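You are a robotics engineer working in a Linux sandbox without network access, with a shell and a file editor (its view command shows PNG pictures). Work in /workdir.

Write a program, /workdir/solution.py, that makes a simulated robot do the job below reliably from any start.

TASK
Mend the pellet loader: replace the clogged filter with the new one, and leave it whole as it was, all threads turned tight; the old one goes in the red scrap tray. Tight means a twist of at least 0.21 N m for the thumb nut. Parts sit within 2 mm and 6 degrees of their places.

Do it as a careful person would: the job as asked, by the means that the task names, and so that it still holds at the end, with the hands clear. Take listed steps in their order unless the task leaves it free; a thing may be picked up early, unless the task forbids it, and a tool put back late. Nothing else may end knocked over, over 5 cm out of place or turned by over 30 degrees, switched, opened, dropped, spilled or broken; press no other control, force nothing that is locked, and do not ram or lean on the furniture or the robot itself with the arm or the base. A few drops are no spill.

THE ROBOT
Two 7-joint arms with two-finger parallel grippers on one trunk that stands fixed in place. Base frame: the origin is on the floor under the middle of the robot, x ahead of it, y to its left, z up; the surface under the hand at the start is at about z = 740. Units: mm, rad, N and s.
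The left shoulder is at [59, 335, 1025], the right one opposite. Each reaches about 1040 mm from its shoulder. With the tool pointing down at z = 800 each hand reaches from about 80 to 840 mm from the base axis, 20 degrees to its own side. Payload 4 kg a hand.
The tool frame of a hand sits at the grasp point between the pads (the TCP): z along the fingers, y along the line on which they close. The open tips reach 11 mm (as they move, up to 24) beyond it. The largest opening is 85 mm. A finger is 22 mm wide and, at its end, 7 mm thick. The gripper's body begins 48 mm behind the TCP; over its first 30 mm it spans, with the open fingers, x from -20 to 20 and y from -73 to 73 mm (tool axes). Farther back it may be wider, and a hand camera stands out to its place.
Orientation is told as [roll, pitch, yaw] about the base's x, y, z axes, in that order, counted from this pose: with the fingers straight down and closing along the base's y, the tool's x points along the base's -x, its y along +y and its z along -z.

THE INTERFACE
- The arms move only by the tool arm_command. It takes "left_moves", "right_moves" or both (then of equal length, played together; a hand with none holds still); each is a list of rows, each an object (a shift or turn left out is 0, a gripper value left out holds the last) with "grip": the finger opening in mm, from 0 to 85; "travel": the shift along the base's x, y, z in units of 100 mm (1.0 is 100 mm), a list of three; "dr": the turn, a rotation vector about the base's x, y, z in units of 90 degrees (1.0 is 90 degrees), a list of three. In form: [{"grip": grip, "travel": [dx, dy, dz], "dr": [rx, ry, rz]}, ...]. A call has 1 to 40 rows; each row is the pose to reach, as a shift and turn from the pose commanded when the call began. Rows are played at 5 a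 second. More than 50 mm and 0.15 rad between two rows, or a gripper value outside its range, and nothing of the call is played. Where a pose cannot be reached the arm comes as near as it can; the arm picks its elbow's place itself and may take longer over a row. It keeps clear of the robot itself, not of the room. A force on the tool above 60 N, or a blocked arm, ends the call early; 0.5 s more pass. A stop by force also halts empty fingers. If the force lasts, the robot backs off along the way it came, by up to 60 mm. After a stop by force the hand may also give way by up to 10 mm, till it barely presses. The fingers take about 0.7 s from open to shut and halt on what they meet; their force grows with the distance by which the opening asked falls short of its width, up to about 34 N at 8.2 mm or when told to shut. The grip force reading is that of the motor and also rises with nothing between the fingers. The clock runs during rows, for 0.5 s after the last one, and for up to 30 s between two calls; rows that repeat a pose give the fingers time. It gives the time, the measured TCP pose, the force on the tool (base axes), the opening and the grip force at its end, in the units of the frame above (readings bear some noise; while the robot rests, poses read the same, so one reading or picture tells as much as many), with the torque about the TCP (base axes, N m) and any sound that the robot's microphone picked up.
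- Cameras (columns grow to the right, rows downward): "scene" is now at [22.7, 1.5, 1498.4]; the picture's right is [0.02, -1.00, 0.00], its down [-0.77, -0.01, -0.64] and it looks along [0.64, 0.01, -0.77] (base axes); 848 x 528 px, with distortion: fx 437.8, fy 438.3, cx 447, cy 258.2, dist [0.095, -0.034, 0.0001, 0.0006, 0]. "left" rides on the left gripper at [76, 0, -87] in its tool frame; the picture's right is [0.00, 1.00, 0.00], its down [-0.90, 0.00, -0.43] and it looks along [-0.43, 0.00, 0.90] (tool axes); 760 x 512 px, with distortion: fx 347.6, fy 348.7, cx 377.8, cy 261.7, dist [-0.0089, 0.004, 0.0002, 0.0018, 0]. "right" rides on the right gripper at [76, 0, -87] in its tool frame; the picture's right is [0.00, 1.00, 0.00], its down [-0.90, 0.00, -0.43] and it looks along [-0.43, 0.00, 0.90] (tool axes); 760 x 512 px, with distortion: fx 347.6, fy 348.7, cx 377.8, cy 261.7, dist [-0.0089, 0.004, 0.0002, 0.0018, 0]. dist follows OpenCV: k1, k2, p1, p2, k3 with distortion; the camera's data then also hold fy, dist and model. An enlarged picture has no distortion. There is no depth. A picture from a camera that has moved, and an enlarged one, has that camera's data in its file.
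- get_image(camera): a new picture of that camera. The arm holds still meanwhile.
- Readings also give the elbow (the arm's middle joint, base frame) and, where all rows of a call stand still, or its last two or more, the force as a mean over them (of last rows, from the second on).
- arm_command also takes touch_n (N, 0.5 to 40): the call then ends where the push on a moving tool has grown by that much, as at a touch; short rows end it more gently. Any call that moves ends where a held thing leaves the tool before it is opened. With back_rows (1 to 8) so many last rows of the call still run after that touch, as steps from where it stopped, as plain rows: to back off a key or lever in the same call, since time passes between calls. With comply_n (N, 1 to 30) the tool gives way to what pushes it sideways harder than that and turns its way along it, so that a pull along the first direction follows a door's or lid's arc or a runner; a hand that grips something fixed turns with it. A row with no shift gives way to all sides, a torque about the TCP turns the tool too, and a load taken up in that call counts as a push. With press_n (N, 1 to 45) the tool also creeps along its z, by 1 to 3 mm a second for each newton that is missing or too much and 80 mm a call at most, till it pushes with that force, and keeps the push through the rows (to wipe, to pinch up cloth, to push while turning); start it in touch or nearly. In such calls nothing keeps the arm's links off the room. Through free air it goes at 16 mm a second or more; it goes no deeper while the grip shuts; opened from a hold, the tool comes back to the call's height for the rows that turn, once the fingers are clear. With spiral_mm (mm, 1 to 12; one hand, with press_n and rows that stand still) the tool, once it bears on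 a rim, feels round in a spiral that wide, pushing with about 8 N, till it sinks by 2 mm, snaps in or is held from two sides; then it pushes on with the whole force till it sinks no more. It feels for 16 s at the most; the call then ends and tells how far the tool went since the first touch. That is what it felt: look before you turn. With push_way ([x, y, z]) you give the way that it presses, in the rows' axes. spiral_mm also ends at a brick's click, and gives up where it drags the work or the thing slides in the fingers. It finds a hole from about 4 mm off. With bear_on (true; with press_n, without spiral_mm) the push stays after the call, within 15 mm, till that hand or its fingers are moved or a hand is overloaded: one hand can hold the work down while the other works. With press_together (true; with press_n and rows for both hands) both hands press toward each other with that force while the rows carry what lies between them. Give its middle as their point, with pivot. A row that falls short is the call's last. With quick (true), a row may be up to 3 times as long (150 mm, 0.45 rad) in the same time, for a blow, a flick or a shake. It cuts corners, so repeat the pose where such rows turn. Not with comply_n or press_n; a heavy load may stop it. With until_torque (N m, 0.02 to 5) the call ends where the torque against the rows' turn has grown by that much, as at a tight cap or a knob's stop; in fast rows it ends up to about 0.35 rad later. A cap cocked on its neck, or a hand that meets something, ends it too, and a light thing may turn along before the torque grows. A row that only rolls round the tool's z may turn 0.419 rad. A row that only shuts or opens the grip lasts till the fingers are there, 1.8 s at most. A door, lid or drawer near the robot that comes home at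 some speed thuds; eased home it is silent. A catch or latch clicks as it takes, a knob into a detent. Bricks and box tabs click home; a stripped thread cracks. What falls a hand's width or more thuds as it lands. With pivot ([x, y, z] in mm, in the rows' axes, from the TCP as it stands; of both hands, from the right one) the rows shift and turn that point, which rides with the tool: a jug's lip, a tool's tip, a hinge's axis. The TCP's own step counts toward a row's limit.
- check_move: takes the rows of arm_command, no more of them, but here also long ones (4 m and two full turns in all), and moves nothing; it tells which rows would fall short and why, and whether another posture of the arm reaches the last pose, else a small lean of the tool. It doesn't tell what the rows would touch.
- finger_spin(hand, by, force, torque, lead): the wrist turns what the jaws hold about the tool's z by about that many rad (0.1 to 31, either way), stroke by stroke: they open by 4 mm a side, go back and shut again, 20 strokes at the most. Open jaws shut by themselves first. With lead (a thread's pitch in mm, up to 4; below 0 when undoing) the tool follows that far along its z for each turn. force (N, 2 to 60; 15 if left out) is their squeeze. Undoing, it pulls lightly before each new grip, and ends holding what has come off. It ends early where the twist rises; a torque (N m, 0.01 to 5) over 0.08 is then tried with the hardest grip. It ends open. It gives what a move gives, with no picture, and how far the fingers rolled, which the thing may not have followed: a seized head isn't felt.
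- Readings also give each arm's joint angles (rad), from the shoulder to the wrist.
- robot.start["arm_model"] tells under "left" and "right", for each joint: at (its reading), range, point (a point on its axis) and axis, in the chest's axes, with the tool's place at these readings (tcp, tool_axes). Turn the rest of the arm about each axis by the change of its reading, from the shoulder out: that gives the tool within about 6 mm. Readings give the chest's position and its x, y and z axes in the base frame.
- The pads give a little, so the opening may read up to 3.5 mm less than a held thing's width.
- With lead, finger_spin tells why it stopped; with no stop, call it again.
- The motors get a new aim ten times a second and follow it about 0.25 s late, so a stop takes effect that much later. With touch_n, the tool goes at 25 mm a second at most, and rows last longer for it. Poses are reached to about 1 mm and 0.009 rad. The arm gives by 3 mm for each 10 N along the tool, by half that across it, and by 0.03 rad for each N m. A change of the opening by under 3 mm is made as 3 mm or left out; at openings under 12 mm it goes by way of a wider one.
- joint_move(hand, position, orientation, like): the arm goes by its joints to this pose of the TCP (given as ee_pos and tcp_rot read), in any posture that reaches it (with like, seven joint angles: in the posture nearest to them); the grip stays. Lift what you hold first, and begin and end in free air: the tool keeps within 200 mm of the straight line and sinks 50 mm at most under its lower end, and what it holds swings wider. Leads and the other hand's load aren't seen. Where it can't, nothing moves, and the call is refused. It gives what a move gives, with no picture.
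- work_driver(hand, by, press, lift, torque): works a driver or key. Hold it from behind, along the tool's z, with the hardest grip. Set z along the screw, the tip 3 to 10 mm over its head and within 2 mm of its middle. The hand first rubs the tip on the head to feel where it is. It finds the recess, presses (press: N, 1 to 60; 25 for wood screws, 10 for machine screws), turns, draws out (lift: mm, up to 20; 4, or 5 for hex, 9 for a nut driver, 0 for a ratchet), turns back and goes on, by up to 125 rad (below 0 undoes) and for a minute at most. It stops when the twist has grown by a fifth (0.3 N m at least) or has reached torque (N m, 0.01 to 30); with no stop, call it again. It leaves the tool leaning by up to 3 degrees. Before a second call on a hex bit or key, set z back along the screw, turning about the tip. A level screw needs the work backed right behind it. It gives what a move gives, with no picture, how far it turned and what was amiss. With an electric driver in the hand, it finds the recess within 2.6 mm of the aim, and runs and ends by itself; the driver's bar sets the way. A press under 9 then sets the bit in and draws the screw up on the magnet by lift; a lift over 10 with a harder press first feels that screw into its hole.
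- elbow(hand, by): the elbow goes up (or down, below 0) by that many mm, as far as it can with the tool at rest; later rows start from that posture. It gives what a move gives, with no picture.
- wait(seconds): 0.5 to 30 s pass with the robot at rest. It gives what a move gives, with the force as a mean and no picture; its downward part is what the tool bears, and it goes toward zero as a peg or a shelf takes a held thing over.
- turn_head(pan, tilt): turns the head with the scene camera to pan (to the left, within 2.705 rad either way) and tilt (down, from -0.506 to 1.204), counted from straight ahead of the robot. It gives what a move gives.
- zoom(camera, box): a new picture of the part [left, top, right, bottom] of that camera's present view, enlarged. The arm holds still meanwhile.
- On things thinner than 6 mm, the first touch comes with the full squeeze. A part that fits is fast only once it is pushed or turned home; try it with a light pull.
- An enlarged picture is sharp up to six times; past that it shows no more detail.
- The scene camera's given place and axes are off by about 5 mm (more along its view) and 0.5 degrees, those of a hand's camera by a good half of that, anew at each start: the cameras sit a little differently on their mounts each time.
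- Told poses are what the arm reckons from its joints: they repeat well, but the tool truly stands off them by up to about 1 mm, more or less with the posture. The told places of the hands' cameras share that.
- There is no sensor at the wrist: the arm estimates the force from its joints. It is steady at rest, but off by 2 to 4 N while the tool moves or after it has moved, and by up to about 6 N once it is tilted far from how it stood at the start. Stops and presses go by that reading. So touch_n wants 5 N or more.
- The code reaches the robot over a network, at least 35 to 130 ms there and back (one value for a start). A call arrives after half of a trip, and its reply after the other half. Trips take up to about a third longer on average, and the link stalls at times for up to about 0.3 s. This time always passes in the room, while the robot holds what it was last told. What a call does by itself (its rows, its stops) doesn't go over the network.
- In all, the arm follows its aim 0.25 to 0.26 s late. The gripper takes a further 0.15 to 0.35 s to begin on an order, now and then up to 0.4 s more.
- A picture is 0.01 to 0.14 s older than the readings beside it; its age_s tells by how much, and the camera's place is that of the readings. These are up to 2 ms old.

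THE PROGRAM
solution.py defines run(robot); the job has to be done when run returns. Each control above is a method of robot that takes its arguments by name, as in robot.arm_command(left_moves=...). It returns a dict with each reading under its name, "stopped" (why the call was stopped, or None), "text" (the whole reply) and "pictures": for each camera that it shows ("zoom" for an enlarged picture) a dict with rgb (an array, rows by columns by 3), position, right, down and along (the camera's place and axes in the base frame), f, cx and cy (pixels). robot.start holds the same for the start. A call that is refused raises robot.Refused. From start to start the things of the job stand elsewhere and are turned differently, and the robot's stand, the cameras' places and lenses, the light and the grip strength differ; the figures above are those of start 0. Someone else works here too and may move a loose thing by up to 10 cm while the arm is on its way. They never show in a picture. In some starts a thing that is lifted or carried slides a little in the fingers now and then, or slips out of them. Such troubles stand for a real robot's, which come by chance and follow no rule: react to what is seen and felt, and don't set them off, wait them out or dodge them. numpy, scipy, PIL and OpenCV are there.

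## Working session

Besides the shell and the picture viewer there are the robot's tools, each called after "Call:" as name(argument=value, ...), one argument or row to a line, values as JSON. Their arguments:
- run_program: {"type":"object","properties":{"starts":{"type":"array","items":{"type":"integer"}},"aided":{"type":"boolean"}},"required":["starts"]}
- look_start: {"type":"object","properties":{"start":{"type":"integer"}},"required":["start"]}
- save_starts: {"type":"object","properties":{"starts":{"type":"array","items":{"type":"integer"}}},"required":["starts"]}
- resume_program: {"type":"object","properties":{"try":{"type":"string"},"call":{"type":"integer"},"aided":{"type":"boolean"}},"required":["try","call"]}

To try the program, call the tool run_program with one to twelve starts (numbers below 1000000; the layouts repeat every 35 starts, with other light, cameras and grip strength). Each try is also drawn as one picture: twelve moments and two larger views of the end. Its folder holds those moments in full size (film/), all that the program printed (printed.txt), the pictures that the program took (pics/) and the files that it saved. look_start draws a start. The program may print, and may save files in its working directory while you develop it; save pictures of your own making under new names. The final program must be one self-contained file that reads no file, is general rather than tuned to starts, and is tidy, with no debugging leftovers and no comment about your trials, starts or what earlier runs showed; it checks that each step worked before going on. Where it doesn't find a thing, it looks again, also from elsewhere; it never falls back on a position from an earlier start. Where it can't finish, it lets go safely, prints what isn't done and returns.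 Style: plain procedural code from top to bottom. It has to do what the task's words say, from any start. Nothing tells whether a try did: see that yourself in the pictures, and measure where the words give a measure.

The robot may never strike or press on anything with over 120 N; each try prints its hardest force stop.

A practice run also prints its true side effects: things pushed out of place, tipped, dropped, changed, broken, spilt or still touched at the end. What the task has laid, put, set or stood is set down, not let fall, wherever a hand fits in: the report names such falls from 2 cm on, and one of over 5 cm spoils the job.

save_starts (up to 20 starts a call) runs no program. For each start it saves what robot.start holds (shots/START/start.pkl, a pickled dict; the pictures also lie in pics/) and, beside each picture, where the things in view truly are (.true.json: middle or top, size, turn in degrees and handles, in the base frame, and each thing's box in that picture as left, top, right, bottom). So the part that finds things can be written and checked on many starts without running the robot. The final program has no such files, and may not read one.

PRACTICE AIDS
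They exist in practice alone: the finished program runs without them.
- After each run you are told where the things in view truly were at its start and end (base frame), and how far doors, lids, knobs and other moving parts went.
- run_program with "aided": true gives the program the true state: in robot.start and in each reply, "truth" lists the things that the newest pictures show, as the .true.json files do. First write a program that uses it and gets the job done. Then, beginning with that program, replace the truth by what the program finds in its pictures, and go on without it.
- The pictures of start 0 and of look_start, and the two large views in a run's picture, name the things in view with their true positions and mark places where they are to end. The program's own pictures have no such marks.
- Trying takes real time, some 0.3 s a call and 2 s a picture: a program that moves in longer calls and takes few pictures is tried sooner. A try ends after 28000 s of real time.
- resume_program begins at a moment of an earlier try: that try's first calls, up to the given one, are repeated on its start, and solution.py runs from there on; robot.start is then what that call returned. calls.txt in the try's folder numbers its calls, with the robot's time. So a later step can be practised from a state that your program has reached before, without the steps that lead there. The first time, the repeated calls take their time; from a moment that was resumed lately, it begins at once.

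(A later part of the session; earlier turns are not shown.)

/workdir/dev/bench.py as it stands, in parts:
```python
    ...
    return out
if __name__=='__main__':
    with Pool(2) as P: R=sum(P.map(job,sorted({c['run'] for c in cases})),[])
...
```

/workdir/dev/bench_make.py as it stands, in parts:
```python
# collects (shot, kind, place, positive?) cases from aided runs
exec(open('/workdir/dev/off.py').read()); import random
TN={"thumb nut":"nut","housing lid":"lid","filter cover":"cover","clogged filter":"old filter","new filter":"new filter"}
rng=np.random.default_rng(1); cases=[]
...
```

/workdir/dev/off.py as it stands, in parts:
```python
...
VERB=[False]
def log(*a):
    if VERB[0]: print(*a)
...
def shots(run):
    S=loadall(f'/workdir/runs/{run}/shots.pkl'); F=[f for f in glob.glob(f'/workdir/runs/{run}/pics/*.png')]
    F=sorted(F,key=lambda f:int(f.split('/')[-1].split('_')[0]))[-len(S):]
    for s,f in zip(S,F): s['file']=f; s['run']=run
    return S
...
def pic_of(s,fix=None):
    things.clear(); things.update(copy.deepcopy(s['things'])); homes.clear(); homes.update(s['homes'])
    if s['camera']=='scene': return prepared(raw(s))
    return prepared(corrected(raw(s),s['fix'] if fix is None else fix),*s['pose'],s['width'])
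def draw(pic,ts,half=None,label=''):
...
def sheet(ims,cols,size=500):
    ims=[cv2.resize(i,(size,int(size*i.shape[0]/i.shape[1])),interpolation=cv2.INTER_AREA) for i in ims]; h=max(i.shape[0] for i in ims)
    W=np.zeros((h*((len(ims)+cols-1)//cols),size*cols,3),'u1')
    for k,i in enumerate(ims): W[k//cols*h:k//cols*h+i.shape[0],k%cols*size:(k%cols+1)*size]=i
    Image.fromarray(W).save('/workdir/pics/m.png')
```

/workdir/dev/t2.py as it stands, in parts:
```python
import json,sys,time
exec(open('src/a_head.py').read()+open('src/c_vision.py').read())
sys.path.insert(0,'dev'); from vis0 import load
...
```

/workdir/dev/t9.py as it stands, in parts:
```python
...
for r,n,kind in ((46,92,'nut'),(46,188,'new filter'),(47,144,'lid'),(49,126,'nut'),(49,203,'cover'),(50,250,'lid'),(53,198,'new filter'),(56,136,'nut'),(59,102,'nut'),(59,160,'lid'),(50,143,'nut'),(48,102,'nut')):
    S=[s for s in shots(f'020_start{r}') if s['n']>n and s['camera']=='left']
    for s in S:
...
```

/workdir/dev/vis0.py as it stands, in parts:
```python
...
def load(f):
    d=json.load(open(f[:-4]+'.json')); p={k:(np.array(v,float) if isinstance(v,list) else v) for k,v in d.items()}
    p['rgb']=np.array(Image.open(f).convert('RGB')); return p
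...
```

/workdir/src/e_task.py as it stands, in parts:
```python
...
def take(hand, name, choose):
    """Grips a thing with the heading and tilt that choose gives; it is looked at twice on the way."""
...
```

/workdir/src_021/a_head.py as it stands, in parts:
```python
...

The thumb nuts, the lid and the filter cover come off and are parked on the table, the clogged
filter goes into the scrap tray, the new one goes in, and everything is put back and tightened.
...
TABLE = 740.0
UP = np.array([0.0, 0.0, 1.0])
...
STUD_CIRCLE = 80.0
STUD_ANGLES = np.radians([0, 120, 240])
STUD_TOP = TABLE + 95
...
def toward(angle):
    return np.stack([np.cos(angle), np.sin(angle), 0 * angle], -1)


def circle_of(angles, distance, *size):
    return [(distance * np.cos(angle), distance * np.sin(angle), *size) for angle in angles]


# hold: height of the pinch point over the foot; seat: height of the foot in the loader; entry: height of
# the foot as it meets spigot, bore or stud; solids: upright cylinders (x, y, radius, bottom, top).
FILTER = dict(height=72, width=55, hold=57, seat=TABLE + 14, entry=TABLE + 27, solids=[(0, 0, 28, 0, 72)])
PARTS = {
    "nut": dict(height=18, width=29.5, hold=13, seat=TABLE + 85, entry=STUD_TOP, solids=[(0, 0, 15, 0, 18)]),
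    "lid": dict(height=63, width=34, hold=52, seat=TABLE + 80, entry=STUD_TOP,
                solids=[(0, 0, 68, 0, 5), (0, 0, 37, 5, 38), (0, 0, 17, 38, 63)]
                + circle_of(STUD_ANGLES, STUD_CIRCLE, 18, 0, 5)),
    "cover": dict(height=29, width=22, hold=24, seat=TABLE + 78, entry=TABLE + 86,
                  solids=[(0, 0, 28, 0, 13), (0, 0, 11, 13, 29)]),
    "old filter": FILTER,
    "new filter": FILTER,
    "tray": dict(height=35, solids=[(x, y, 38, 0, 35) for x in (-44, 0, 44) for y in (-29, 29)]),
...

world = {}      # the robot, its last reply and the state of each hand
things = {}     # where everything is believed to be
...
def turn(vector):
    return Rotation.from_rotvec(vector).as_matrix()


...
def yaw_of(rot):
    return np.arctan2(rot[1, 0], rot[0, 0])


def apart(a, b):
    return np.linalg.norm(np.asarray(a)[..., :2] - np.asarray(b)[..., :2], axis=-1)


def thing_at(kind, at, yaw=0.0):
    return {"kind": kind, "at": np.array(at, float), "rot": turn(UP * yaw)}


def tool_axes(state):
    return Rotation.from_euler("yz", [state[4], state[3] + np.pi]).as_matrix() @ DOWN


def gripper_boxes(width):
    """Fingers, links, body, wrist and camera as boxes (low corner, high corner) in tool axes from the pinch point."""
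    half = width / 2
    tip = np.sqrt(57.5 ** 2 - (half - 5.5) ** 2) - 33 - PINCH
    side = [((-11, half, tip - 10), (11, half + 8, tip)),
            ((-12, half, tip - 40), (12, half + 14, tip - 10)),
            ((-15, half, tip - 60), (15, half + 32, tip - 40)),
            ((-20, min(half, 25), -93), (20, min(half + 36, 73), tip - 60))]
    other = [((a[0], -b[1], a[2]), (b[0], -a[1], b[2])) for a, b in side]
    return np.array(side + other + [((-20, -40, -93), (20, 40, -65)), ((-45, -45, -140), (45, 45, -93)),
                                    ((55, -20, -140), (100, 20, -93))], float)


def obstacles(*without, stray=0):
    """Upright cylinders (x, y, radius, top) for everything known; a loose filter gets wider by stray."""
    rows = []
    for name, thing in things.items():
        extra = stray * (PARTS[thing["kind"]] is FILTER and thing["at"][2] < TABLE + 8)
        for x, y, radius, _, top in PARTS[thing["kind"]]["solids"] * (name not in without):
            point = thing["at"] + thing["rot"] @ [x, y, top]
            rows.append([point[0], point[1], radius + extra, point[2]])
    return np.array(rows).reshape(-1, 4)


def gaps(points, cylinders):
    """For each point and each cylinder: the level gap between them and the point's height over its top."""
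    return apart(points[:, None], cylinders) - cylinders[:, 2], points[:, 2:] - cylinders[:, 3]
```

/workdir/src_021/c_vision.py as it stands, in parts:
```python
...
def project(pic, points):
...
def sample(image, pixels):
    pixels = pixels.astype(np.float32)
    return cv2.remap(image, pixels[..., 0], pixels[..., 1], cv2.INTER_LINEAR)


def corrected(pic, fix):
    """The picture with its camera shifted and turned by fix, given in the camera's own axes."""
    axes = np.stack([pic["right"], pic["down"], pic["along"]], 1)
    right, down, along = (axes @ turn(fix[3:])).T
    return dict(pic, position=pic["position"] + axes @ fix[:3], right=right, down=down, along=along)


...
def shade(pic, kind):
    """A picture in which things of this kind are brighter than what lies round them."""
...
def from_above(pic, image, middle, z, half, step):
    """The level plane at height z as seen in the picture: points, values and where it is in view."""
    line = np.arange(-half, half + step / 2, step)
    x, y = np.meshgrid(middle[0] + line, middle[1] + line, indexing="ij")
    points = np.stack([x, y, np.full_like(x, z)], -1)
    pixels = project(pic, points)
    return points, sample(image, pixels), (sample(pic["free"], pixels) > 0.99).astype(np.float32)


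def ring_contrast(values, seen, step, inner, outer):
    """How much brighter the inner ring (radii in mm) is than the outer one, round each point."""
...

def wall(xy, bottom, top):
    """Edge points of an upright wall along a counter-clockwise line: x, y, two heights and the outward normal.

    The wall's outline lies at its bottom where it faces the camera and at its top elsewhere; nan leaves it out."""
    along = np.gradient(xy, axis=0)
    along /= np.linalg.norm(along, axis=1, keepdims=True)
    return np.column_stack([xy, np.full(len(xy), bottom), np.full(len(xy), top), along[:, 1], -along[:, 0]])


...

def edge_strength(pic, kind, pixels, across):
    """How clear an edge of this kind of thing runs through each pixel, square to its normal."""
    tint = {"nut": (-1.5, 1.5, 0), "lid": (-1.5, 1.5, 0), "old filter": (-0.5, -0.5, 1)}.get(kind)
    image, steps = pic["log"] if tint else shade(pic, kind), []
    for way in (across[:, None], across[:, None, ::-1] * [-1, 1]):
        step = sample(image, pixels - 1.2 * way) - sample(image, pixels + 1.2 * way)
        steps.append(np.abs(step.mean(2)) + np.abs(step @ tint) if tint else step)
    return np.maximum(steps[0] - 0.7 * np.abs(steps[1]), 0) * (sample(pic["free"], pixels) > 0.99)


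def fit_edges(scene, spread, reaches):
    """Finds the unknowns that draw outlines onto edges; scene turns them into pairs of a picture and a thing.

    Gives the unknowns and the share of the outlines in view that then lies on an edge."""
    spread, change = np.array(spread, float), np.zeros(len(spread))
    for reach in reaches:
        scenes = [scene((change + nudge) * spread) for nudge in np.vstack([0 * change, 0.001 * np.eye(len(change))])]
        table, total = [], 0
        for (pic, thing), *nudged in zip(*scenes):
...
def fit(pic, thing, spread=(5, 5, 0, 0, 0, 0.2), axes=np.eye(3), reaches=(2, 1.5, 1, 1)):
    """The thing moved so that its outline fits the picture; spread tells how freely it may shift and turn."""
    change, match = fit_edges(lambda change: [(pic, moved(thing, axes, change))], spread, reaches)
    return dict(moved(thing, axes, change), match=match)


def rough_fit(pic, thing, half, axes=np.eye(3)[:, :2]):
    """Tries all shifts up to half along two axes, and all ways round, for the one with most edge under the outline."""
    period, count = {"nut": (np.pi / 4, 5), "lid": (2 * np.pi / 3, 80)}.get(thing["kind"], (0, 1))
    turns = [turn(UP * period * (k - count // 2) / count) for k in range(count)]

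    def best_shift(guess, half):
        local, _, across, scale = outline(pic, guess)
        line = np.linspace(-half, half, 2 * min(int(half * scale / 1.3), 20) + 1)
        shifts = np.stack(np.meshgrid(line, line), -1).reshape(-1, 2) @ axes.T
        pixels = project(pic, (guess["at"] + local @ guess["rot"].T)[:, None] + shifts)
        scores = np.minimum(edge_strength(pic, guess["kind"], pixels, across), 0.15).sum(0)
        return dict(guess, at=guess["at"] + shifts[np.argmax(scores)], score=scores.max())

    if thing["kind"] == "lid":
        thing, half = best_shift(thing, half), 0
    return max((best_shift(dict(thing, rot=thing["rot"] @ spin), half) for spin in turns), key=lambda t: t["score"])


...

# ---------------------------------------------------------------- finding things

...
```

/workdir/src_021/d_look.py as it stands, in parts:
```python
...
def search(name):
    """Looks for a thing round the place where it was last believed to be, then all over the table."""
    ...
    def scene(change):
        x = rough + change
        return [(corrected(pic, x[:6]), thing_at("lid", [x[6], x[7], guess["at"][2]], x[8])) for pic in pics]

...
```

```bash
cd /workdir && python3 - <<'E'
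s=open('src/a_head.py').read()
s=s.replace('''"nut": dict(height=18, width=29.5, hold=13, seat=TABLE + 85, entry=STUD_TOP, solids=[(0, 0, 15, 0, 18)]),''',
'''"nut": dict(height=18, width=29.5, hold=13, seat=TABLE + 85, entry=STUD_TOP,
                solids=[(0, 0, 9, 0, 7), (0, 0, 14.5, 7, 18)]),''')
s=s.replace("solids=[(0, 0, 28, 0, 13), (0, 0, 11, 13, 29)]","solids=[(0, 0, 14, 0, 8), (0, 0, 28, 8, 12.5), (0, 0, 11, 12.5, 29)]")
s=s.replace("(0, 0, 37, 5, 38), (0, 0, 17, 38, 63)","(0, 0, 38, 5, 37), (0, 0, 17, 37, 63)")
open('src/a_head.py','w').write(s)
s=open('src/c_vision.py').read()
a=s.index('def wall('); b=s.index('def edge_strength')
s=s[:a]+'''def rim(xy, z, face, crease=False):
    """Points of the edge between an upright wall along a counter-clockwise line and a face that looks up (1) or down (-1).

    A row holds the point, the wall's outward normal, the face's normal and whether the edge shows as a crease too."""
    along = np.gradient(xy, axis=0)
    along /= np.linalg.norm(along, axis=1, keepdims=True)
    return np.array([(x, y, z, dy, -dx, 0, 0, 0, face, crease) for (x, y), (dx, dy) in zip(xy, along)])


def ring(radius, z, face, count, crease=False, middle=(0, 0), lobes=0.0):
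    """The rim of a round wall, or with a radius below zero that of a hole."""
    angle = np.linspace(0, 2 * np.pi, count, endpoint=False) * np.sign(radius)
    return rim(middle + (abs(radius) + lobes * np.cos(8 * angle))[:, None] * toward(angle)[:, :2], z, face, crease)


def plate(xy, bottom, top):
    return np.vstack([rim(xy, bottom, -1), rim(xy, top, 1)])


def lid_rims():
    rims = [ring(14.1, 63, 1, 40, True), ring(37.1, 36.1, 1, 60, True)]
    for angle in STUD_ANGLES:
        rims.append(plate(68 * toward(angle + np.linspace(0.24, 1.85, 24))[:, :2], 0.3, 4.5))
        rims.append(ring(-5.4, 5, 1, 14, True, STUD_CIRCLE * toward(angle)[:2]))
        for a, b in (((70, -12), (92, -12)), ((94, -10), (94, 10)), ((92, 12), (70, 12))):
            rims.append(plate(np.linspace(a, b, 8) @ turn(UP * angle)[:2, :2].T, 0.3, 4.5))
    return rims


TRAY_CORNERS = np.array([(75, -60), (75, 60), (-75, 60), (-75, -60), (75, -60)])
RIMS = {kind: np.vstack(rims) for kind, rims in {
    "nut": [ring(13.8, 7.3, -1, 88, lobes=1.02), ring(13.7, 17.9, 1, 88, True, lobes=1.02), ring(9, 0, -1, 32, True),
            ring(-4.6, 18, 1, 20, True), ring(-4.6, 0, -1, 20, True)],
    "lid": lid_rims(),
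    "cover": [ring(28.1, 8.1, -1, 90), ring(28.1, 12.5, 1, 90)],
    "old filter": [ring(28, 72, 1, 90, True), ring(-14.5, 70, 1, 50, True), ring(28, 0, -1, 40)],
    "new filter": [ring(27.9, 71.7, 1, 90), ring(27.9, 66.5, -1, 90), ring(-14.6, 71.8, 1, 40), ring(-14.6, 68.4, -1, 40),
                   ring(28.1, 1, -1, 60)],
    "tray": [plate(np.linspace(a, b, 30)[3:-3], 0, 35) for a, b in zip(TRAY_CORNERS, TRAY_CORNERS[1:])]}.items()}


def outline(pic, thing):
    """The outline as the camera sees it: points in the thing's axes, their pixels, pixel normals, pixels per mm."""
    kind, at, rot = thing["kind"], thing["at"], thing["rot"]
    eye, rims = (pic["position"] - at) @ rot, RIMS[kind]
    rounds = [solid[2:] for solid in PARTS[kind]["solids"] if solid[:2] == (0, 0)]
    local, walls, faces, crease = rims[:, :3], rims[:, 3:6], rims[:, 6:9], rims[:, 9] > 0
    wall_seen, face_seen = ((eye - local) * walls).sum(1) > 0, ((eye - local) * faces).sum(1) > 0
    rows = [np.hstack([local, np.cross(UP, walls), np.where(wall_seen[:, None], faces, walls)])
            [(wall_seen != face_seen) | wall_seen & crease]]
    if kind in ("nut", "old filter") and abs(eye[2]) < np.hypot(*eye[:2]):
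        for radius, bottom, top in rounds:
            for side in toward(np.arctan2(eye[1], eye[0]) + np.array([-1, 1]) * np.arccos(radius / np.hypot(*eye[:2]))):
                rows += [np.r_[radius * side + z * UP, UP, side] for z in np.arange(bottom + 1, top, radius / 10)]
    rows = np.vstack(rows)
    rays = rows[:, None, :3] + np.arange(6, 75, 3)[:, None] * eye / np.linalg.norm(eye)
    off_axis, covered = np.hypot(rays[..., 0], rays[..., 1]), np.zeros(len(rows), bool)
    for radius, bottom, top in rounds:
        covered |= ((off_axis < radius - 1.5) & (rays[..., 2] > bottom) & (rays[..., 2] < top)).any(1)
    local, tangents, normals = np.hsplit(rows[~covered], 3)
    pixels, along, out = project(pic, at + np.array([local, local + 0.1 * tangents, local + 0.1 * normals]) @ rot.T)
    across = (along - pixels)[:, ::-1] * [-1, 1] / (np.linalg.norm(along - pixels, axis=1, keepdims=True) + 1e-9)
    across *= np.sign((across * (out - pixels)).sum(1))[:, None]
    return local, pixels, across, pic["f"] / np.linalg.norm(local.mean(0) - eye)


'''+s[b:]
open('src/c_vision.py','w').write(s)
E
cat > dev/bench2.py <<'E'
exec(open('/workdir/dev/off.py').read())
from multiprocessing import Pool
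R=pickle.load(open('/workdir/dev/bench_src_021.pkl','rb'))
R=[c for c in R if c['pos'] and np.hypot(*c['err'][:2])<5 or not c['pos'] and c['match']>{'nut':.33,'lid':.23,'cover':.18,'old filter':.25,'new filter':.08}[c['kind']]]
def job(run):
    cv2.setNumThreads(1); S=shots(run); out=[]; last=None
    for c in [c for c in R if c['run']==run]:
        if last!=c['i']: p=pic_of(S[c['i']]); last=c['i']
        g=dict(c['seen'],at=c['seen']['at']+c['seen']['off']); s=fit(p,g,(3,3,3,0,0,.2))
        local,pix,ac,scale=outline(p,s); offs=np.arange(-14,15)*.5
        st=edge_strength(p,c['kind'],pix[:,None]+offs[:,None]*ac[:,None],ac); free=sample(p['free'],pix[:,None])[:,0]>.99
        out.append(dict(c,new=s['match'],st=st,free=free,scale=scale,local=local,err2=s['at']-g['at']))
    return out
if __name__=='__main__':
    with Pool(2) as P: O=sum(P.map(job,sorted({c['run'] for c in R})),[])
    pickle.dump(O,open('/workdir/dev/bench2.pkl','wb'))
E
time OMP_NUM_THREADS=1 python3 dev/bench2.py
cat > dev/bench3.py <<'E'
import pickle,numpy as np
np.set_printoptions(precision=2,suppress=True,linewidth=200)
O=pickle.load(open('/workdir/dev/bench2.pkl','rb')); offs=np.arange(-14,15)*.5
def norm(c,v): f=c['free']; return v[f].sum()/max(f.sum(),len(f)/2)
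def ridge(c,k,floor=.03,side=(3,6.5)):
    st=c['st']; on=st[:,np.abs(offs)<=max(.8,.45*c['scale'])].max(1); off=st[:,(np.abs(offs)>=side[0])&(np.abs(offs)<=side[1])].mean(1)
    return on,off
def m1(c): on,off=ridge(c,0); return norm(c,(on>.03+2*off))
def m2(c): on,off=ridge(c,0); f=c['free']; return norm(c,(on>.02+3*np.median(off[f]))) if f.any() else 0
def m3(c): on,off=ridge(c,0); return norm(c,np.clip((on-1.5*off)/.08,-1,1))
def m4(c): on,off=ridge(c,0); return norm(c,(on-off)/(on+off+.05))
def m5(c): on,off=ridge(c,0); return norm(c,np.clip((on-2*off)/(on+.03),-1,1))
M=dict(old=lambda c:c['match'],new=lambda c:c['new'],m1=m1,m2=m2,m3=m3,m4=m4,m5=m5)
for k in ('nut','lid','cover','old filter','new filter'):
    print(k, 'shift',np.mean([c['err2'] for c in O if c['kind']==k and c['pos']],0))
    for n,f in M.items():
        v=lambda sel:np.array([f(c) for c in O if c['kind']==k and sel(c)] or [0])
        print('   %4s'%n,'near',np.percentile(v(lambda c:c['pos'] and c['dist']<200),[0,2,10,50]),'far',np.percentile(v(lambda c:c['pos'] and c['dist']>=200),[0,2,10,50]),'neg',np.sort(v(lambda c:not c['pos']))[::-1][[0,1,2,5,10]])
E
python3 dev/bench3.py
```

```text
nut shift [-0.02  0.04 -0.02]
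    old near [0.47 0.58 0.63 0.72] far [0.23 0.46 0.57 0.68] neg [0.51 0.5  0.49 0.44 0.44]
    new near [0.4  0.53 0.6  0.67] far [0.31 0.46 0.54 0.64] neg [0.5  0.49 0.49 0.45 0.43]
     m1 near [0.67 0.72 0.79 0.87] far [0.36 0.66 0.77 0.86] neg [0.52 0.51 0.49 0.47 0.41]
     m2 near [0.62 0.68 0.78 0.91] far [0.37 0.72 0.86 0.94] neg [0.54 0.49 0.48 0.46 0.41]
     m3 near [0.58 0.63 0.72 0.84] far [0.1  0.5  0.66 0.86] neg [0.43 0.38 0.34 0.3  0.27]
     m4 near [0.5  0.53 0.58 0.67] far [0.21 0.48 0.58 0.65] neg [0.3  0.29 0.27 0.26 0.23]
     m5 near [0.31 0.37 0.44 0.59] far [-0.06  0.32  0.44  0.56] neg [ 0.17  0.03  0.02 -0.   -0.03]
lid shift [0.01 0.01 0.02]
    old near [0.21 0.33 0.51 0.64] far [0.26 0.27 0.3  0.58] neg [0.45 0.35 0.34 0.31 0.3 ]
    new near [0.22 0.34 0.51 0.64] far [0.28 0.29 0.3  0.6 ] neg [0.43 0.34 0.33 0.31 0.29]
     m1 near [0.25 0.52 0.7  0.81] far [0.31 0.31 0.33 0.72] neg [0.36 0.28 0.28 0.25 0.23]
     m2 near [0.22 0.52 0.67 0.87] far [0.26 0.29 0.37 0.75] neg [0.4  0.38 0.36 0.34 0.31]
     m3 near [0.15 0.38 0.61 0.75] far [0.19 0.2  0.23 0.64] neg [0.17 0.16 0.14 0.13 0.1 ]
     m4 near [0.14 0.31 0.44 0.56] far [0.17 0.17 0.2  0.43] neg [0.17 0.17 0.16 0.15 0.13]
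     m5 near [0.06 0.13 0.33 0.47] far [-0.02  0.01  0.05  0.31] neg [ 0.   -0.05 -0.05 -0.07 -0.1 ]
cover shift [0.03 0.03 0.06]
    old near [0.57 0.58 0.66 0.78] far [0.52 0.56 0.62 0.82] neg [0.38 0.36 0.35 0.33 0.26]
    new near [0.53 0.59 0.64 0.74] far [0.53 0.55 0.64 0.8 ] neg [0.4  0.38 0.37 0.31 0.28]
     m1 near [0.62 0.89 0.94 1.  ] far [0.63 0.74 0.97 1.  ] neg [0.53 0.49 0.49 0.46 0.43]
     m2 near [0.62 0.95 1.   1.  ] far [0.61 0.75 0.97 1.  ] neg [0.53 0.53 0.51 0.49 0.46]
     m3 near [0.28 0.88 0.96 1.  ] far [0.59 0.61 0.94 1.  ] neg [0.44 0.44 0.4  0.36 0.29]
     m4 near [0.37 0.72 0.74 0.78] far [0.5  0.51 0.7  0.78] neg [0.33 0.31 0.3  0.27 0.25]
     m5 near [0.13 0.69 0.74 0.81] far [0.44 0.46 0.7  0.81] neg [0.27 0.27 0.25 0.16 0.13]
old filter shift [ 0.08 -0.04 -0.17]
    old near [0.44 0.44 0.44 0.44] far [0.39 0.41 0.5  0.63] neg [0.52 0.41 0.4  0.37 0.36]
    new near [0.33 0.33 0.33 0.33] far [0.38 0.4  0.42 0.57] neg [0.51 0.39 0.34 0.33 0.32]
     m1 near [0.81 0.81 0.81 0.81] far [0.56 0.61 0.75 0.92] neg [0.45 0.43 0.37 0.35 0.31]
     m2 near [0.6 0.6 0.6 0.6] far [0.53 0.54 0.68 0.98] neg [0.47 0.41 0.41 0.4  0.37]
     m3 near [0.81 0.81 0.81 0.81] far [0.39 0.49 0.73 0.93] neg [0.29 0.27 0.26 0.22 0.2 ]
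     m4 near [0.58 0.58 0.58 0.58] far [0.32 0.4  0.54 0.7 ] neg [0.23 0.22 0.22 0.19 0.18]
     m5 near [0.44 0.44 0.44 0.44] far [0.14 0.21 0.36 0.64] neg [ 0.08  0.06  0.06  0.02 -0.02]
new filter shift [-0.14 -0.1  -0.25]
    old near [0.36 0.38 0.46 0.69] far [0.22 0.38 0.53 0.67] neg [0.27 0.17 0.14 0.12 0.11]
    new near [0.32 0.33 0.39 0.64] far [0.22 0.41 0.52 0.63] neg [0.16 0.15 0.13 0.1  0.1 ]
     m1 near [0.47 0.5  0.53 1.  ] far [0.38 0.61 0.83 0.96] neg [0.25 0.21 0.2  0.16 0.12]
     m2 near [0.45 0.47 0.51 0.99] far [0.42 0.61 0.83 0.99] neg [0.29 0.27 0.26 0.23 0.18]
     m3 near [0.33 0.33 0.41 0.99] far [0.31 0.61 0.8  0.95] neg [0.14 0.13 0.13 0.1  0.09]
     m4 near [0.25 0.26 0.31 0.78] far [0.26 0.51 0.64 0.76] neg [0.13 0.12 0.11 0.09 0.08]
     m5 near [0.14 0.14 0.23 0.8 ] far [0.21 0.5  0.61 0.78] neg [0.08 0.07 0.07 0.05 0.02]
real	0m12.615s
user	0m22.310s
sys	0m0.600s
```

```bash
cd /workdir && cat > dev/bench4.py <<'E'
exec(open('/workdir/dev/off.py').read())
exec(open('/workdir/dev/bench3.py').read().split("M=dict")[0])
ims=[]
def show(k,pos,idx):
    A=sorted([c for c in O if c['kind']==k and c['pos']==pos],key=lambda c:m4(c)*(1 if pos else -1))
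    for i in idx:
        c=A[i]; p=pic_of(shots(c['run'])[c['i']]); t=dict(c['seen'],at=c['seen']['at']+c['seen']['off']+c['err2'])
        ims.append(draw(p,[t],int(min(250,c['scale']*{'nut':60,'lid':200}.get(k,110))),'%s %s %.2f'%(k,'T' if pos else 'F',m4(c))))
show('new filter',True,[0,3,6]); show('lid',True,[0,2,4,7]); show('nut',True,[0,1,3]); show('old filter',True,[0]); show('cover',True,[0]); show('nut',False,[0,1]); show('cover',False,[0])
sheet(ims,5,300)
E
python3 dev/bench4.py
```

```text
(no output)
```

View /workdir/pics/m.png

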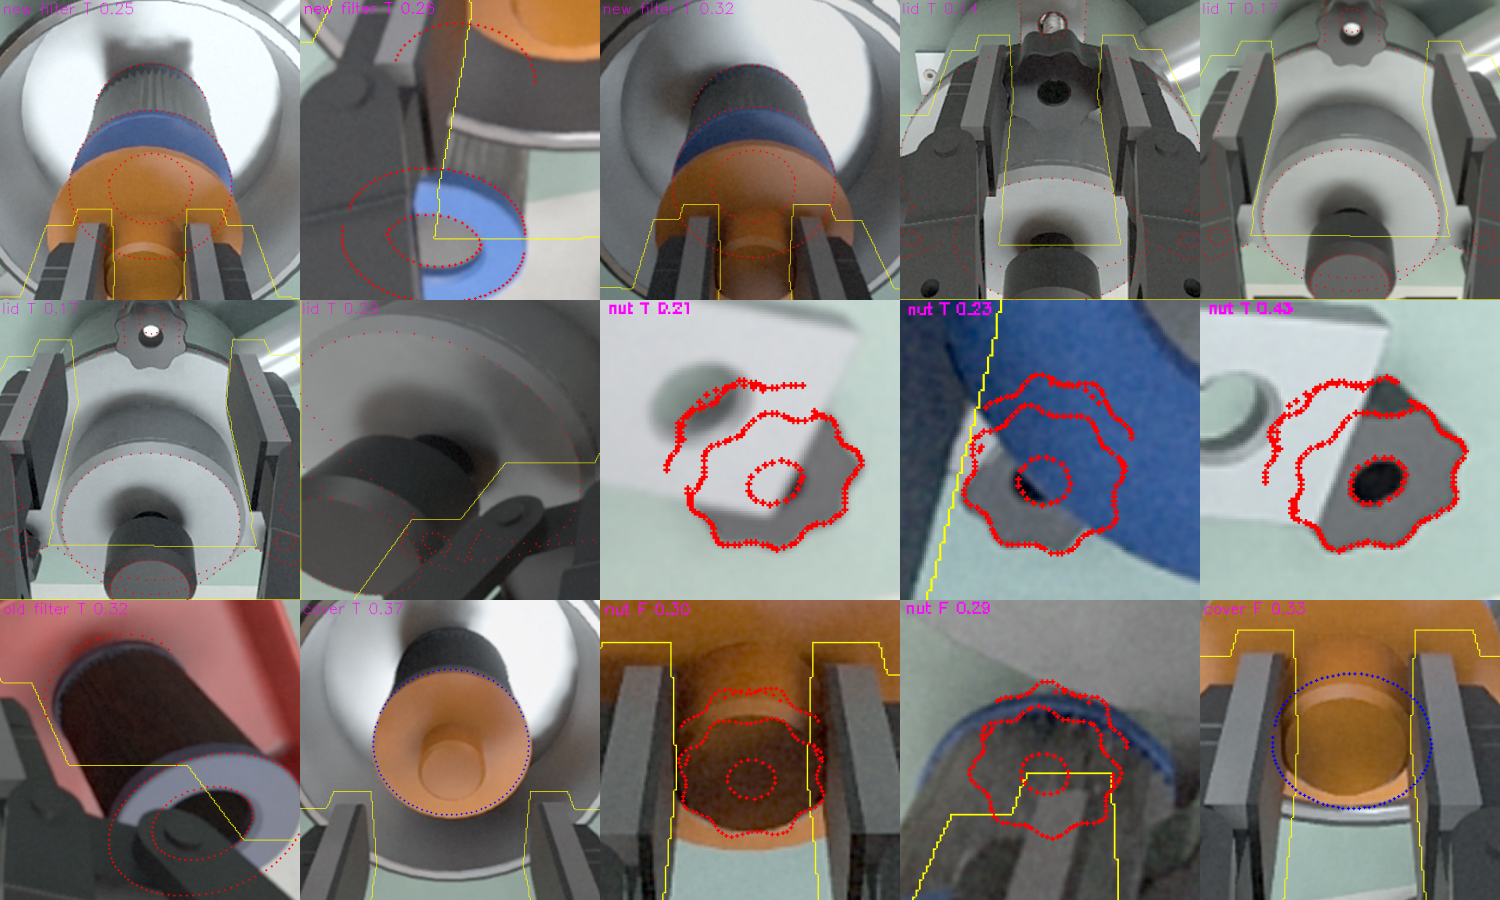

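```bash
cd /workdir
python3 - <<'E'
s=open('src/a_head.py').read()
a=s.index('# hold: height'); b=s.index('world = {}')
s=s[:a]+'''TRAY_CORNERS = np.array([(75, -60), (75, 60), (-75, 60), (-75, -60), (75, -60)])
TRAY_SIDES = list(zip(TRAY_CORNERS, TRAY_CORNERS[1:]))
TRAY_FLOOR = TABLE + 4

# hold: height of the pinch point over the foot; seat: height of the foot in the loader; entry: height of the foot
# as it meets spigot, bore or stud; rests: how far its axis can lean when it lies on the table; period: the turn
# after which it looks the same; solids: cylinders along its axis (x, y, radius, bottom, top).
FILTER = dict(height=72, width=55, hold=57, seat=TABLE + 14, entry=TABLE + 27, rests=(0, np.pi / 2),
              solids=[(0, 0, 28, 0, 72)])
PARTS = {
    "nut": dict(height=18, width=29.5, hold=13, seat=TABLE + 85, entry=STUD_TOP, rests=(0, np.pi / 2, np.pi),
                period=np.pi / 4, solids=[(0, 0, 9, 0, 7), (0, 0, 14.5, 7, 18)]),
    "lid": dict(height=63, width=34, hold=52, seat=TABLE + 80, entry=STUD_TOP, rests=(0,), period=2 * np.pi / 3,
                solids=[(0, 0, 68, 0, 5), (0, 0, 38, 5, 37), (0, 0, 17, 37, 63)]
                + circle_of(STUD_ANGLES, STUD_CIRCLE, 18, 0, 5)),
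    "cover": dict(height=29, width=22, hold=24, seat=TABLE + 78, entry=TABLE + 86, rests=(0, 1.05, 2.39, np.pi),
                  solids=[(0, 0, 14, 0, 8), (0, 0, 28, 8, 12.5), (0, 0, 11, 12.5, 29)]),
    "old filter": FILTER,
    "new filter": FILTER,
    "tray": dict(height=35, solids=[(-18, 0, 57, 0, 4), (18, 0, 57, 0, 4)]
                 + [(*(0.97 * point), 5, 0, 35) for a, b in TRAY_SIDES for point in np.linspace(a, b, 14, endpoint=False)]),
    "housing": dict(solids=[(0, 0, 14, 0, 27), (45, -78, 22, 0, 65), (56, -97, 22, 0, 65)]
                    + circle_of(np.radians(np.arange(0, 360, 12)), 66, 6, 0, 80)
                    + circle_of(STUD_ANGLES, STUD_CIRCLE, 18, 0, 80) + circle_of(STUD_ANGLES, STUD_CIRCLE, 4, 80, 95)),
}

'''+s[b:]
s=s.replace('''def tool_axes(state):''','''def on_axis(thing, height):
    return thing["at"] + height * thing["rot"][:, 2]


def lean_of(thing):
    return np.arccos(np.clip(thing["rot"][2, 2], -1, 1))


def upright(thing):
    return lean_of(thing) < 0.1


def tool_axes(state):''')
s=s.replace("((-45, -45, -140), (45, 45, -93)),","((-45, -45, -250), (45, 45, -93)),")
a=s.index('def obstacles('); b=s.index('def gaps(')
s=s[:a]+'''def bounds(thing):
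    """Upright cylinders (x, y, radius, top, bottom) round the solids of a thing."""
    x, y, radius, bottom, top = np.transpose(PARTS[thing["kind"]]["solids"])
    middle = thing["at"] + np.column_stack([x, y, (bottom + top) / 2]) @ thing["rot"].T
    sine, cosine, half = np.sin(lean_of(thing)), abs(thing["rot"][2, 2]), (top - bottom) / 2
    wide = np.maximum(np.hypot(radius, sine * half), sine * half + cosine * radius)
    high = cosine * half + sine * radius
    return np.column_stack([middle[:, :2], wide, middle[:, 2] + high, middle[:, 2] - high])


def lowest(thing):
    return bounds(thing)[:, 4].min()


def obstacles(*without, stray=0):
    """The bounds of everything known; a filter that stands loose gets wider by stray."""
    rows = []
    for name, thing in things.items():
        if name not in without:
            rows.append(bounds(thing) + [0, 0, stray * ("filter" in name and thing["at"][2] < TABLE + 8), 0, 0])
    return np.vstack(rows)


def in_tray(place, inset=0):
    return (np.abs((place - things["tray"]["at"]) @ things["tray"]["rot"])[:2] < TRAY_CORNERS[1] - inset).all()


def floor_at(place):
    return TRAY_FLOOR if in_tray(place) else TABLE


'''+s[b:]
s=s.replace("points[:, 2:] - cylinders[:, 3]","points[:, 2:] - cylinders[:, 3]")
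open('src/a_head.py','w').write(s)

s=open('src/c_vision.py').read()
s=s.replace("TRAY_CORNERS = np.array([(75, -60), (75, 60), (-75, 60), (-75, -60), (75, -60)])\n","")
s=s.replace("for a, b in zip(TRAY_CORNERS, TRAY_CORNERS[1:])]}","for a, b in TRAY_SIDES]}")
s=s.replace('''    "new filter": [ring(27.9, 71.7, 1, 90), ring(27.9, 66.5, -1, 90), ring(-14.6, 71.8, 1, 40), ring(-14.6, 68.4, -1, 40),
                   ring(28.1, 1, -1, 60)],''','''    "new filter": [ring(27.9, 71.7, 1, 90), ring(27.9, 66.5, -1, 90, True), ring(-14.6, 71.8, 1, 40),
                   ring(-14.6, 68.4, -1, 40), ring(28.1, 1, -1, 60)],''')
a=s.index('def fit_edges('); b=s.index('# ---------------------------------------------------------------- finding things')
s=s[:a]+'''def edge_profiles(pic, thing, reach):
    """For each point of the outline in view: the edge strength along its normal, by half pixels up to reach each way."""
    local, pixels, across, scale = outline(pic, thing)
    offsets = 0.5 * np.arange(-int(2 * reach(scale)), int(2 * reach(scale)) + 1)
    strength = edge_strength(pic, thing["kind"], pixels[:, None] + offsets[:, None] * across[:, None], across)
    return local, pixels, across, scale, offsets, strength, sample(pic["free"], pixels[:, None])[:, 0] > 0.99


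def match(pic, thing):
    """How well the picture bears out the thing: how far edges on its outline stand out from those beside it."""
    _, pixels, across, scale = outline(pic, thing)
    offsets = 0.5 * np.arange(-13, 14)
    strength = edge_strength(pic, thing["kind"], pixels[:, None] + offsets[:, None] * across[:, None], across)
    on, beside = strength[:, np.abs(offsets) <= max(0.8, 0.45 * scale)].max(1), strength[:, np.abs(offsets) >= 3].mean(1)
    return ((on - beside) / (on + beside + 0.05))[in_view(pic, pixels)].sum() / max(in_view(pic, pixels).sum(), len(on) / 2)


def fit_edges(scene, spread, reaches):
    """Finds the unknowns that draw outlines onto edges; scene turns them into pairs of a picture and a thing."""
    spread, change = np.array(spread, float), np.zeros(len(spread))
    for reach in reaches:
        scenes = [scene((change + nudge) * spread) for nudge in np.vstack([0 * change, 0.001 * np.eye(len(change))])]
        table = []
        for (pic, thing), *nudged in zip(*scenes):
            local, pixels, across, scale = outline(pic, thing)
            count = int(max(4, 2 * reach * scale))
            offsets = 0.5 * np.arange(-count, count + 1)
            strength = edge_strength(pic, thing["kind"], pixels[:, None] + offsets[:, None] * across[:, None], across)
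            best = np.argmax(strength * (1 - 0.5 * (offsets / offsets[-1]) ** 2), 1).clip(1, 2 * count - 1)
            left, peak, right = (strength[np.arange(len(best)), best + k] for k in (-1, 0, 1))
            found = offsets[best] + 0.25 * np.clip((right - left) / np.maximum(2 * peak - left - right, 1e-6), -2, 2)
            clear = (peak > 0.03) * (peak >= np.maximum(left, right)) * np.minimum(peak / 0.12, 1)
            slopes = [((project(p, t["at"] + local @ t["rot"].T) - pixels) * across).sum(1) / 0.001 for p, t in nudged]
            table.append(np.column_stack([found, clear, np.full(len(found), scale), *slopes])[in_view(pic, pixels)])
        table = np.vstack(table)
        (found, clear, scale), slopes = table[:, :3].T, table[:, 3:]
        step, width = 0 * change, np.maximum(0.7, 0.3 * reach * scale)
        for _ in range(6):
            weight = clear / (1 + ((found - slopes @ step) / width) ** 2) ** 2 / width ** 2
            step = np.linalg.solve((slopes.T * weight) @ slopes + np.eye(len(step)), (slopes.T * weight) @ found - change)
        change += step
    return change * spread


def moved(thing, axes, change):
    """The thing shifted along and turned about these axes; it turns about the middle of its top."""
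    rot = turn(axes @ change[3:]) @ thing["rot"]
    lever = PARTS[thing["kind"]]["height"] * UP
    return dict(thing, at=thing["at"] + axes @ change[:3] + (thing["rot"] - rot) @ lever, rot=rot)


def fit(pics, thing, spread, axes=np.eye(3), reaches=(2, 1.5, 1, 1)):
    """The thing moved so that its outline fits the pictures; spread tells how freely it may shift and turn."""
    change = fit_edges(lambda change: [(pic, moved(thing, axes, change)) for pic in pics], spread, reaches)
    seen = moved(thing, axes, change)
    return dict(seen, match=np.mean(sorted(match(pic, seen) for pic in pics)[-2:]))


def spins(thing):
    """The thing turned about its axis in all the ways that look different."""
    period = PARTS[thing["kind"]].get("period", 0)
    count = 1 + int(18 * period ** 2 / 2.2) * 2
    return [dict(thing, rot=thing["rot"] @ turn(UP * period * (k - count // 2) / count)) for k in range(count)]


def rough_fit(pic, thing, half, axes=np.eye(3)[:, :2]):
    """Tries all shifts up to half along two axes, and all ways round, for the one with most edge under the outline."""
    def best_shift(guess, half):
        local, _, across, scale = outline(pic, guess)
        line = np.linspace(-half, half, 2 * min(int(half * scale / 1.3), 20) + 1)
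        shifts = np.stack(np.meshgrid(line, line), -1).reshape(-1, 2) @ axes.T
        pixels = project(pic, (guess["at"] + local @ guess["rot"].T)[:, None] + shifts)
        scores = np.minimum(edge_strength(pic, guess["kind"], pixels, across), 0.15).sum(0)
        return dict(guess, at=guess["at"] + shifts[np.argmax(scores)], score=scores.max())

    if thing["kind"] == "lid":
        thing, half = best_shift(thing, half), 0
    return max((best_shift(guess, half) for guess in spins(thing)), key=lambda t: t["score"])


def locate(pic, thing, half, depths=(-6, 0, 6)):
    """The thing as the picture shows it within half of the guess; "off" is how far it seems out of its plane."""
    found = [fit([pic], rough_fit(pic, dict(thing, at=thing["at"] + z * UP), half), (5, 5, 3, 0, 0, 0.2)) for z in depths]
    seen = max(found, key=lambda t: t["match"])
    ray = on_axis(seen, PARTS[thing["kind"]]["height"]) - pic["position"]
    off = ray * (seen["at"][2] - thing["at"][2]) / ray[2]
    return dict(seen, at=seen["at"] - off, off=off)


'''+s[b:]
a=s.index('def edge_profiles('); b=s.index('def match(')
s=s[:a]+s[b:]
s=s.replace('''def corrected(pic, fix):''','''def in_view(pic, pixels):
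    return sample(pic["free"], pixels.reshape(len(pixels), -1, 2)).reshape(pixels.shape[:-1]) > 0.99


def corrected(pic, fix):''')
s=s.replace('''(sample(pic["free"], pixels) > 0.99).astype(np.float32)''','''in_view(pic, pixels).astype(np.float32)''')
s=s.replace('''* (sample(pic["free"], pixels) > 0.99)''','''* in_view(pic, pixels)''')
s=s.replace('''    period = PARTS[thing["kind"]].get("period", 0)
    count = 1 + int(18 * period ** 2 / 2.2) * 2
''','''    period, count = {"nut": (np.pi / 4, 5), "lid": (2 * np.pi / 3, 80)}.get(thing["kind"], (0, 1))
''')
s+='''

# ---------------------------------------------------------------- finding a thing in any pose

# The shade of its patch, the patch's height on its axis, its radius, its least contrast; the step of the search.
PATCHES = {"nut": ("dark", 12, 14, 0.25, 2.0), "lid": ("dark", 54, 16, 0.25, 3.5), "cover": ("cover", 12, 24, 0.12, 3.0),
           "old filter": ("dark", 36, 34, 0.12, 4.0), "new filter": ("new filter", 36, 40, 0.04, 4.0)}


def patches(pics, kind, middle, half):
    """Points, best first, at which the pictures agree on a patch of this kind's size and colour."""
    colour, _, radius, least, _ = PATCHES[kind]
    images, heights, layers = [shade(pic, colour) for pic in pics], TABLE + np.arange(8, 160, 8), []
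    for z in heights:
        planes = [from_above(pic, image, middle, z, half, 3) for pic, image in zip(pics, images)]
        contrasts = [ring_contrast(values, seen, 3, (0, radius), (radius + 6, radius + 14)) for _, values, seen in planes]
        layers.append(np.sort(contrasts, 0)[-3:].mean(0))
    score, points = np.max(layers, 0), planes[0][0]
    points[..., 2] = heights[np.argmax(layers, 0)]
    peaks = (score > least) & (score == cv2.dilate(score, np.ones((11, 11))))
    log("patches", np.column_stack([points[peaks], score[peaks]])[np.argsort(-score[peaks])[:5]].round(2).tolist())  #D
    return points[peaks][np.argsort(-score[peaks])]


def edge_maps(pic, kind, blur):
    """How clear an edge lies near each pixel, for sixteen directions of its normal."""
    rows, columns = pic["free"].shape
    pixels = np.stack(np.meshgrid(np.arange(columns), np.arange(rows)), -1)
    maps = [edge_strength(pic, kind, pixels, np.tile(way[:2], (rows, 1))) for way in toward(np.arange(16) * np.pi / 8)]
    return np.array([cv2.GaussianBlur(cv2.dilate(np.minimum(m, 0.2), np.ones((3, 3))), (0, 0), blur) for m in maps])


def best_shift(pics, maps, guess, shifts):
    """The guess moved by that one of the shifts which brings most edge under its outline in all the pictures."""
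    scores, middle = 0, on_axis(guess, PARTS[guess["kind"]]["height"] / 2)
    for pic, edges in zip(pics, maps):
        _, pixels, across, _ = outline(pic, guess)
        way = np.round(np.arctan2(across[:, 1], across[:, 0]) * 8 / np.pi) % 16
        first = np.column_stack([way, np.round(pixels[:, ::-1])])[in_view(pic, pixels)] @ edges.strides // edges.itemsize
        jumps = np.round(project(pic, middle + shifts) - project(pic, middle)) @ [1, edges.shape[2]]
        every = first.astype(int)[::1 + len(first) // 80]
        scores = scores + edges.take(every[:, None] + jumps.astype(int), mode="clip").sum(0) / max(len(every), 30)
    return dict(guess, at=guess["at"] + shifts[np.argmax(scores)], score=scores.max())


def at_rest(thing):
    """The thing as it would rest on what is under it, if it nearly does; else None."""
    part, axis = PARTS[thing["kind"]], thing["rot"][:, 2]
    change = min((lean - lean_of(thing) for lean in part["rests"]), key=abs)
    rot = turn(change * toward(np.arctan2(axis[0], -axis[1]))) @ thing["rot"]
    rest = dict(thing, rot=rot, at=on_axis(thing, part["hold"]) - part["hold"] * rot[:, 2])
    gap = lowest(rest) - floor_at(rest["at"])
    if abs(change) > (0.12 if thing["kind"] == "lid" else 0.25) or gap < -4 or 4 < gap < 9:
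        return None
    return dict(rest, at=rest["at"] - UP * gap * (gap <= 4))


def pose_near(pics, maps, thing, point):
    """The pose, leaning in whatever way, in which the pictures show the thing with its patch near this point."""
    _, height, _, _, step = PATCHES[thing["kind"]]
    rests, line = PARTS[thing["kind"]]["rests"], step * np.arange(-7, 8)
    level = np.stack(np.meshgrid(line, line, [0]), -1).reshape(-1, 3)
    around = np.stack(np.meshgrid(line[1:-1], line[1:-1], line[2:-2]), -1).reshape(-1, 3)

    def guesses(leans):
        for lean in leans:
            for way in np.linspace(0, 2 * np.pi, 1 + int(32 * np.sin(lean)), endpoint=False):
                rot = turn(lean * toward(way)) @ turn(UP * yaw_of(thing["rot"]))
                yield {"kind": thing["kind"], "rot": rot, "at": point - height * rot[:, 2]}

    lying = [dict(t, at=t["at"] + UP * (floor_at(point) - lowest(t))) for t in guesses(rests)]
    rough = sorted((best_shift(pics, maps, t, level) for t in lying), key=lambda t: -t["score"])[:4]
    propped = guesses(np.arange(0, max(*rests, 1.5) + 0.1, np.pi / 16))
    rough += sorted((best_shift(pics, maps, t, around) for t in propped), key=lambda t: -t["score"])[:8]
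    found = []
    for guess in rough:
        guess = fit(pics, guess, (4, 4, 4, 0.12, 0.12, 0), guess["rot"], (4, 3, 2))
        guess = max(spins(guess), key=lambda t: sum(match(pic, t) for pic in pics))
        seen = fit(pics, guess, (3, 3, 3, 0.1, 0.1, 0.2), guess["rot"], (2, 1.5, 1, 1))
        log("    pose", on_axis(seen, PARTS[seen["kind"]]["height"] / 2), lean_of(seen), lowest(seen), guess["score"], seen["match"], bool(at_rest(seen)))  #D
        found.append(at_rest(seen) or dict(seen, match=seen["match"] - 0.07 - (lowest(seen) < TABLE - 5)))
    return max(found, key=lambda t: t["match"])
'''
open('src/c_vision.py','w').write(s)
s=open('src/a_head.py').read()
s=s.replace("; period: the turn\n# after which it looks the same; solids","; solids").replace("period=np.pi / 4, ","").replace(" period=2 * np.pi / 3,","")
s=s.replace("lies on the table; solids: cylinders","lies on the table;\n# solids: cylinders")
open('src/a_head.py','w').write(s)
E
cat > dev/t11.py <<'E'
exec(open('/workdir/dev/off.py').read())
TN={"nut": "thumb nut", "lid": "housing lid", "cover": "filter cover", "old filter": "clogged filter","new filter":"new filter"}
VERB[0]='-v' in sys.argv; ims=[]
for r,n,kind in ((46,92,'nut'),(46,188,'new filter'),(47,144,'lid'),(49,126,'nut'),(49,203,'cover'),(50,250,'lid'),(53,198,'new filter'),(56,136,'nut'),(59,102,'nut'),(59,160,'lid'),(50,143,'nut'),(48,102,'nut'),(52,205,'old filter'),(54,189,'new filter')):
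    if len(sys.argv)>1 and sys.argv[1][0]!='-' and kind not in sys.argv[1]: continue
    A=[s for s in shots(f'020_start{r}') if s['n']>n and s['camera']=='left' and not s['held']]
    S=[s for s in A[:7] if s['pose'][0][2]>940][:4]
    if len(S)<3: S=A[:3]
    t=max([t for s in S for t in s['truth'] if t['name']==TN[kind]],key=lambda t:t['tilt'])
    P=[pic_of(s) for s in S]; t0=time.time(); mid=np.array(t['centre'])+[40,-30,0]
    C=patches(P,kind,mid,280); k=int(np.argmin(apart(C,t['centre']))); t1=time.time()
    maps=[edge_maps(p,kind,PATCHES[kind][4]/2) for p in P]; t2=time.time()
    s=pose_near(P,maps,thing_at(kind,mid,0),C[k])
    print(r,kind,len(S),'rank',k,C[k],'| true',t['centre'],t['tilt'],'| found',on_axis(s,PARTS[kind]['height']/2),'%.0f'%np.degrees(lean_of(s)),'%.2f'%s['match'],'t %.1f %.1f %.1f'%(t1-t0,t2-t1,time.time()-t2),flush=True)
    ims.append(draw(P[0],[s],{'nut':60,'lid':250}.get(kind,130),'%d %.2f'%(r,s['match'])))
sheet(ims,5,300)
E
python3 dev/t11.py
```

```text
Traceback (most recent call last):
  File "/workdir/dev/t11.py", line 13, in <module>
    s=pose_near(P,maps,thing_at(kind,mid,0),C[k])
  File "<string>", line 684, in pose_near
  File "<string>", line 153, in floor_at
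  File "<string>", line 1250, in in_tray
  File "<string>", line 1049, in on_table
TypeError: unhashable type: 'numpy.ndarray'
```

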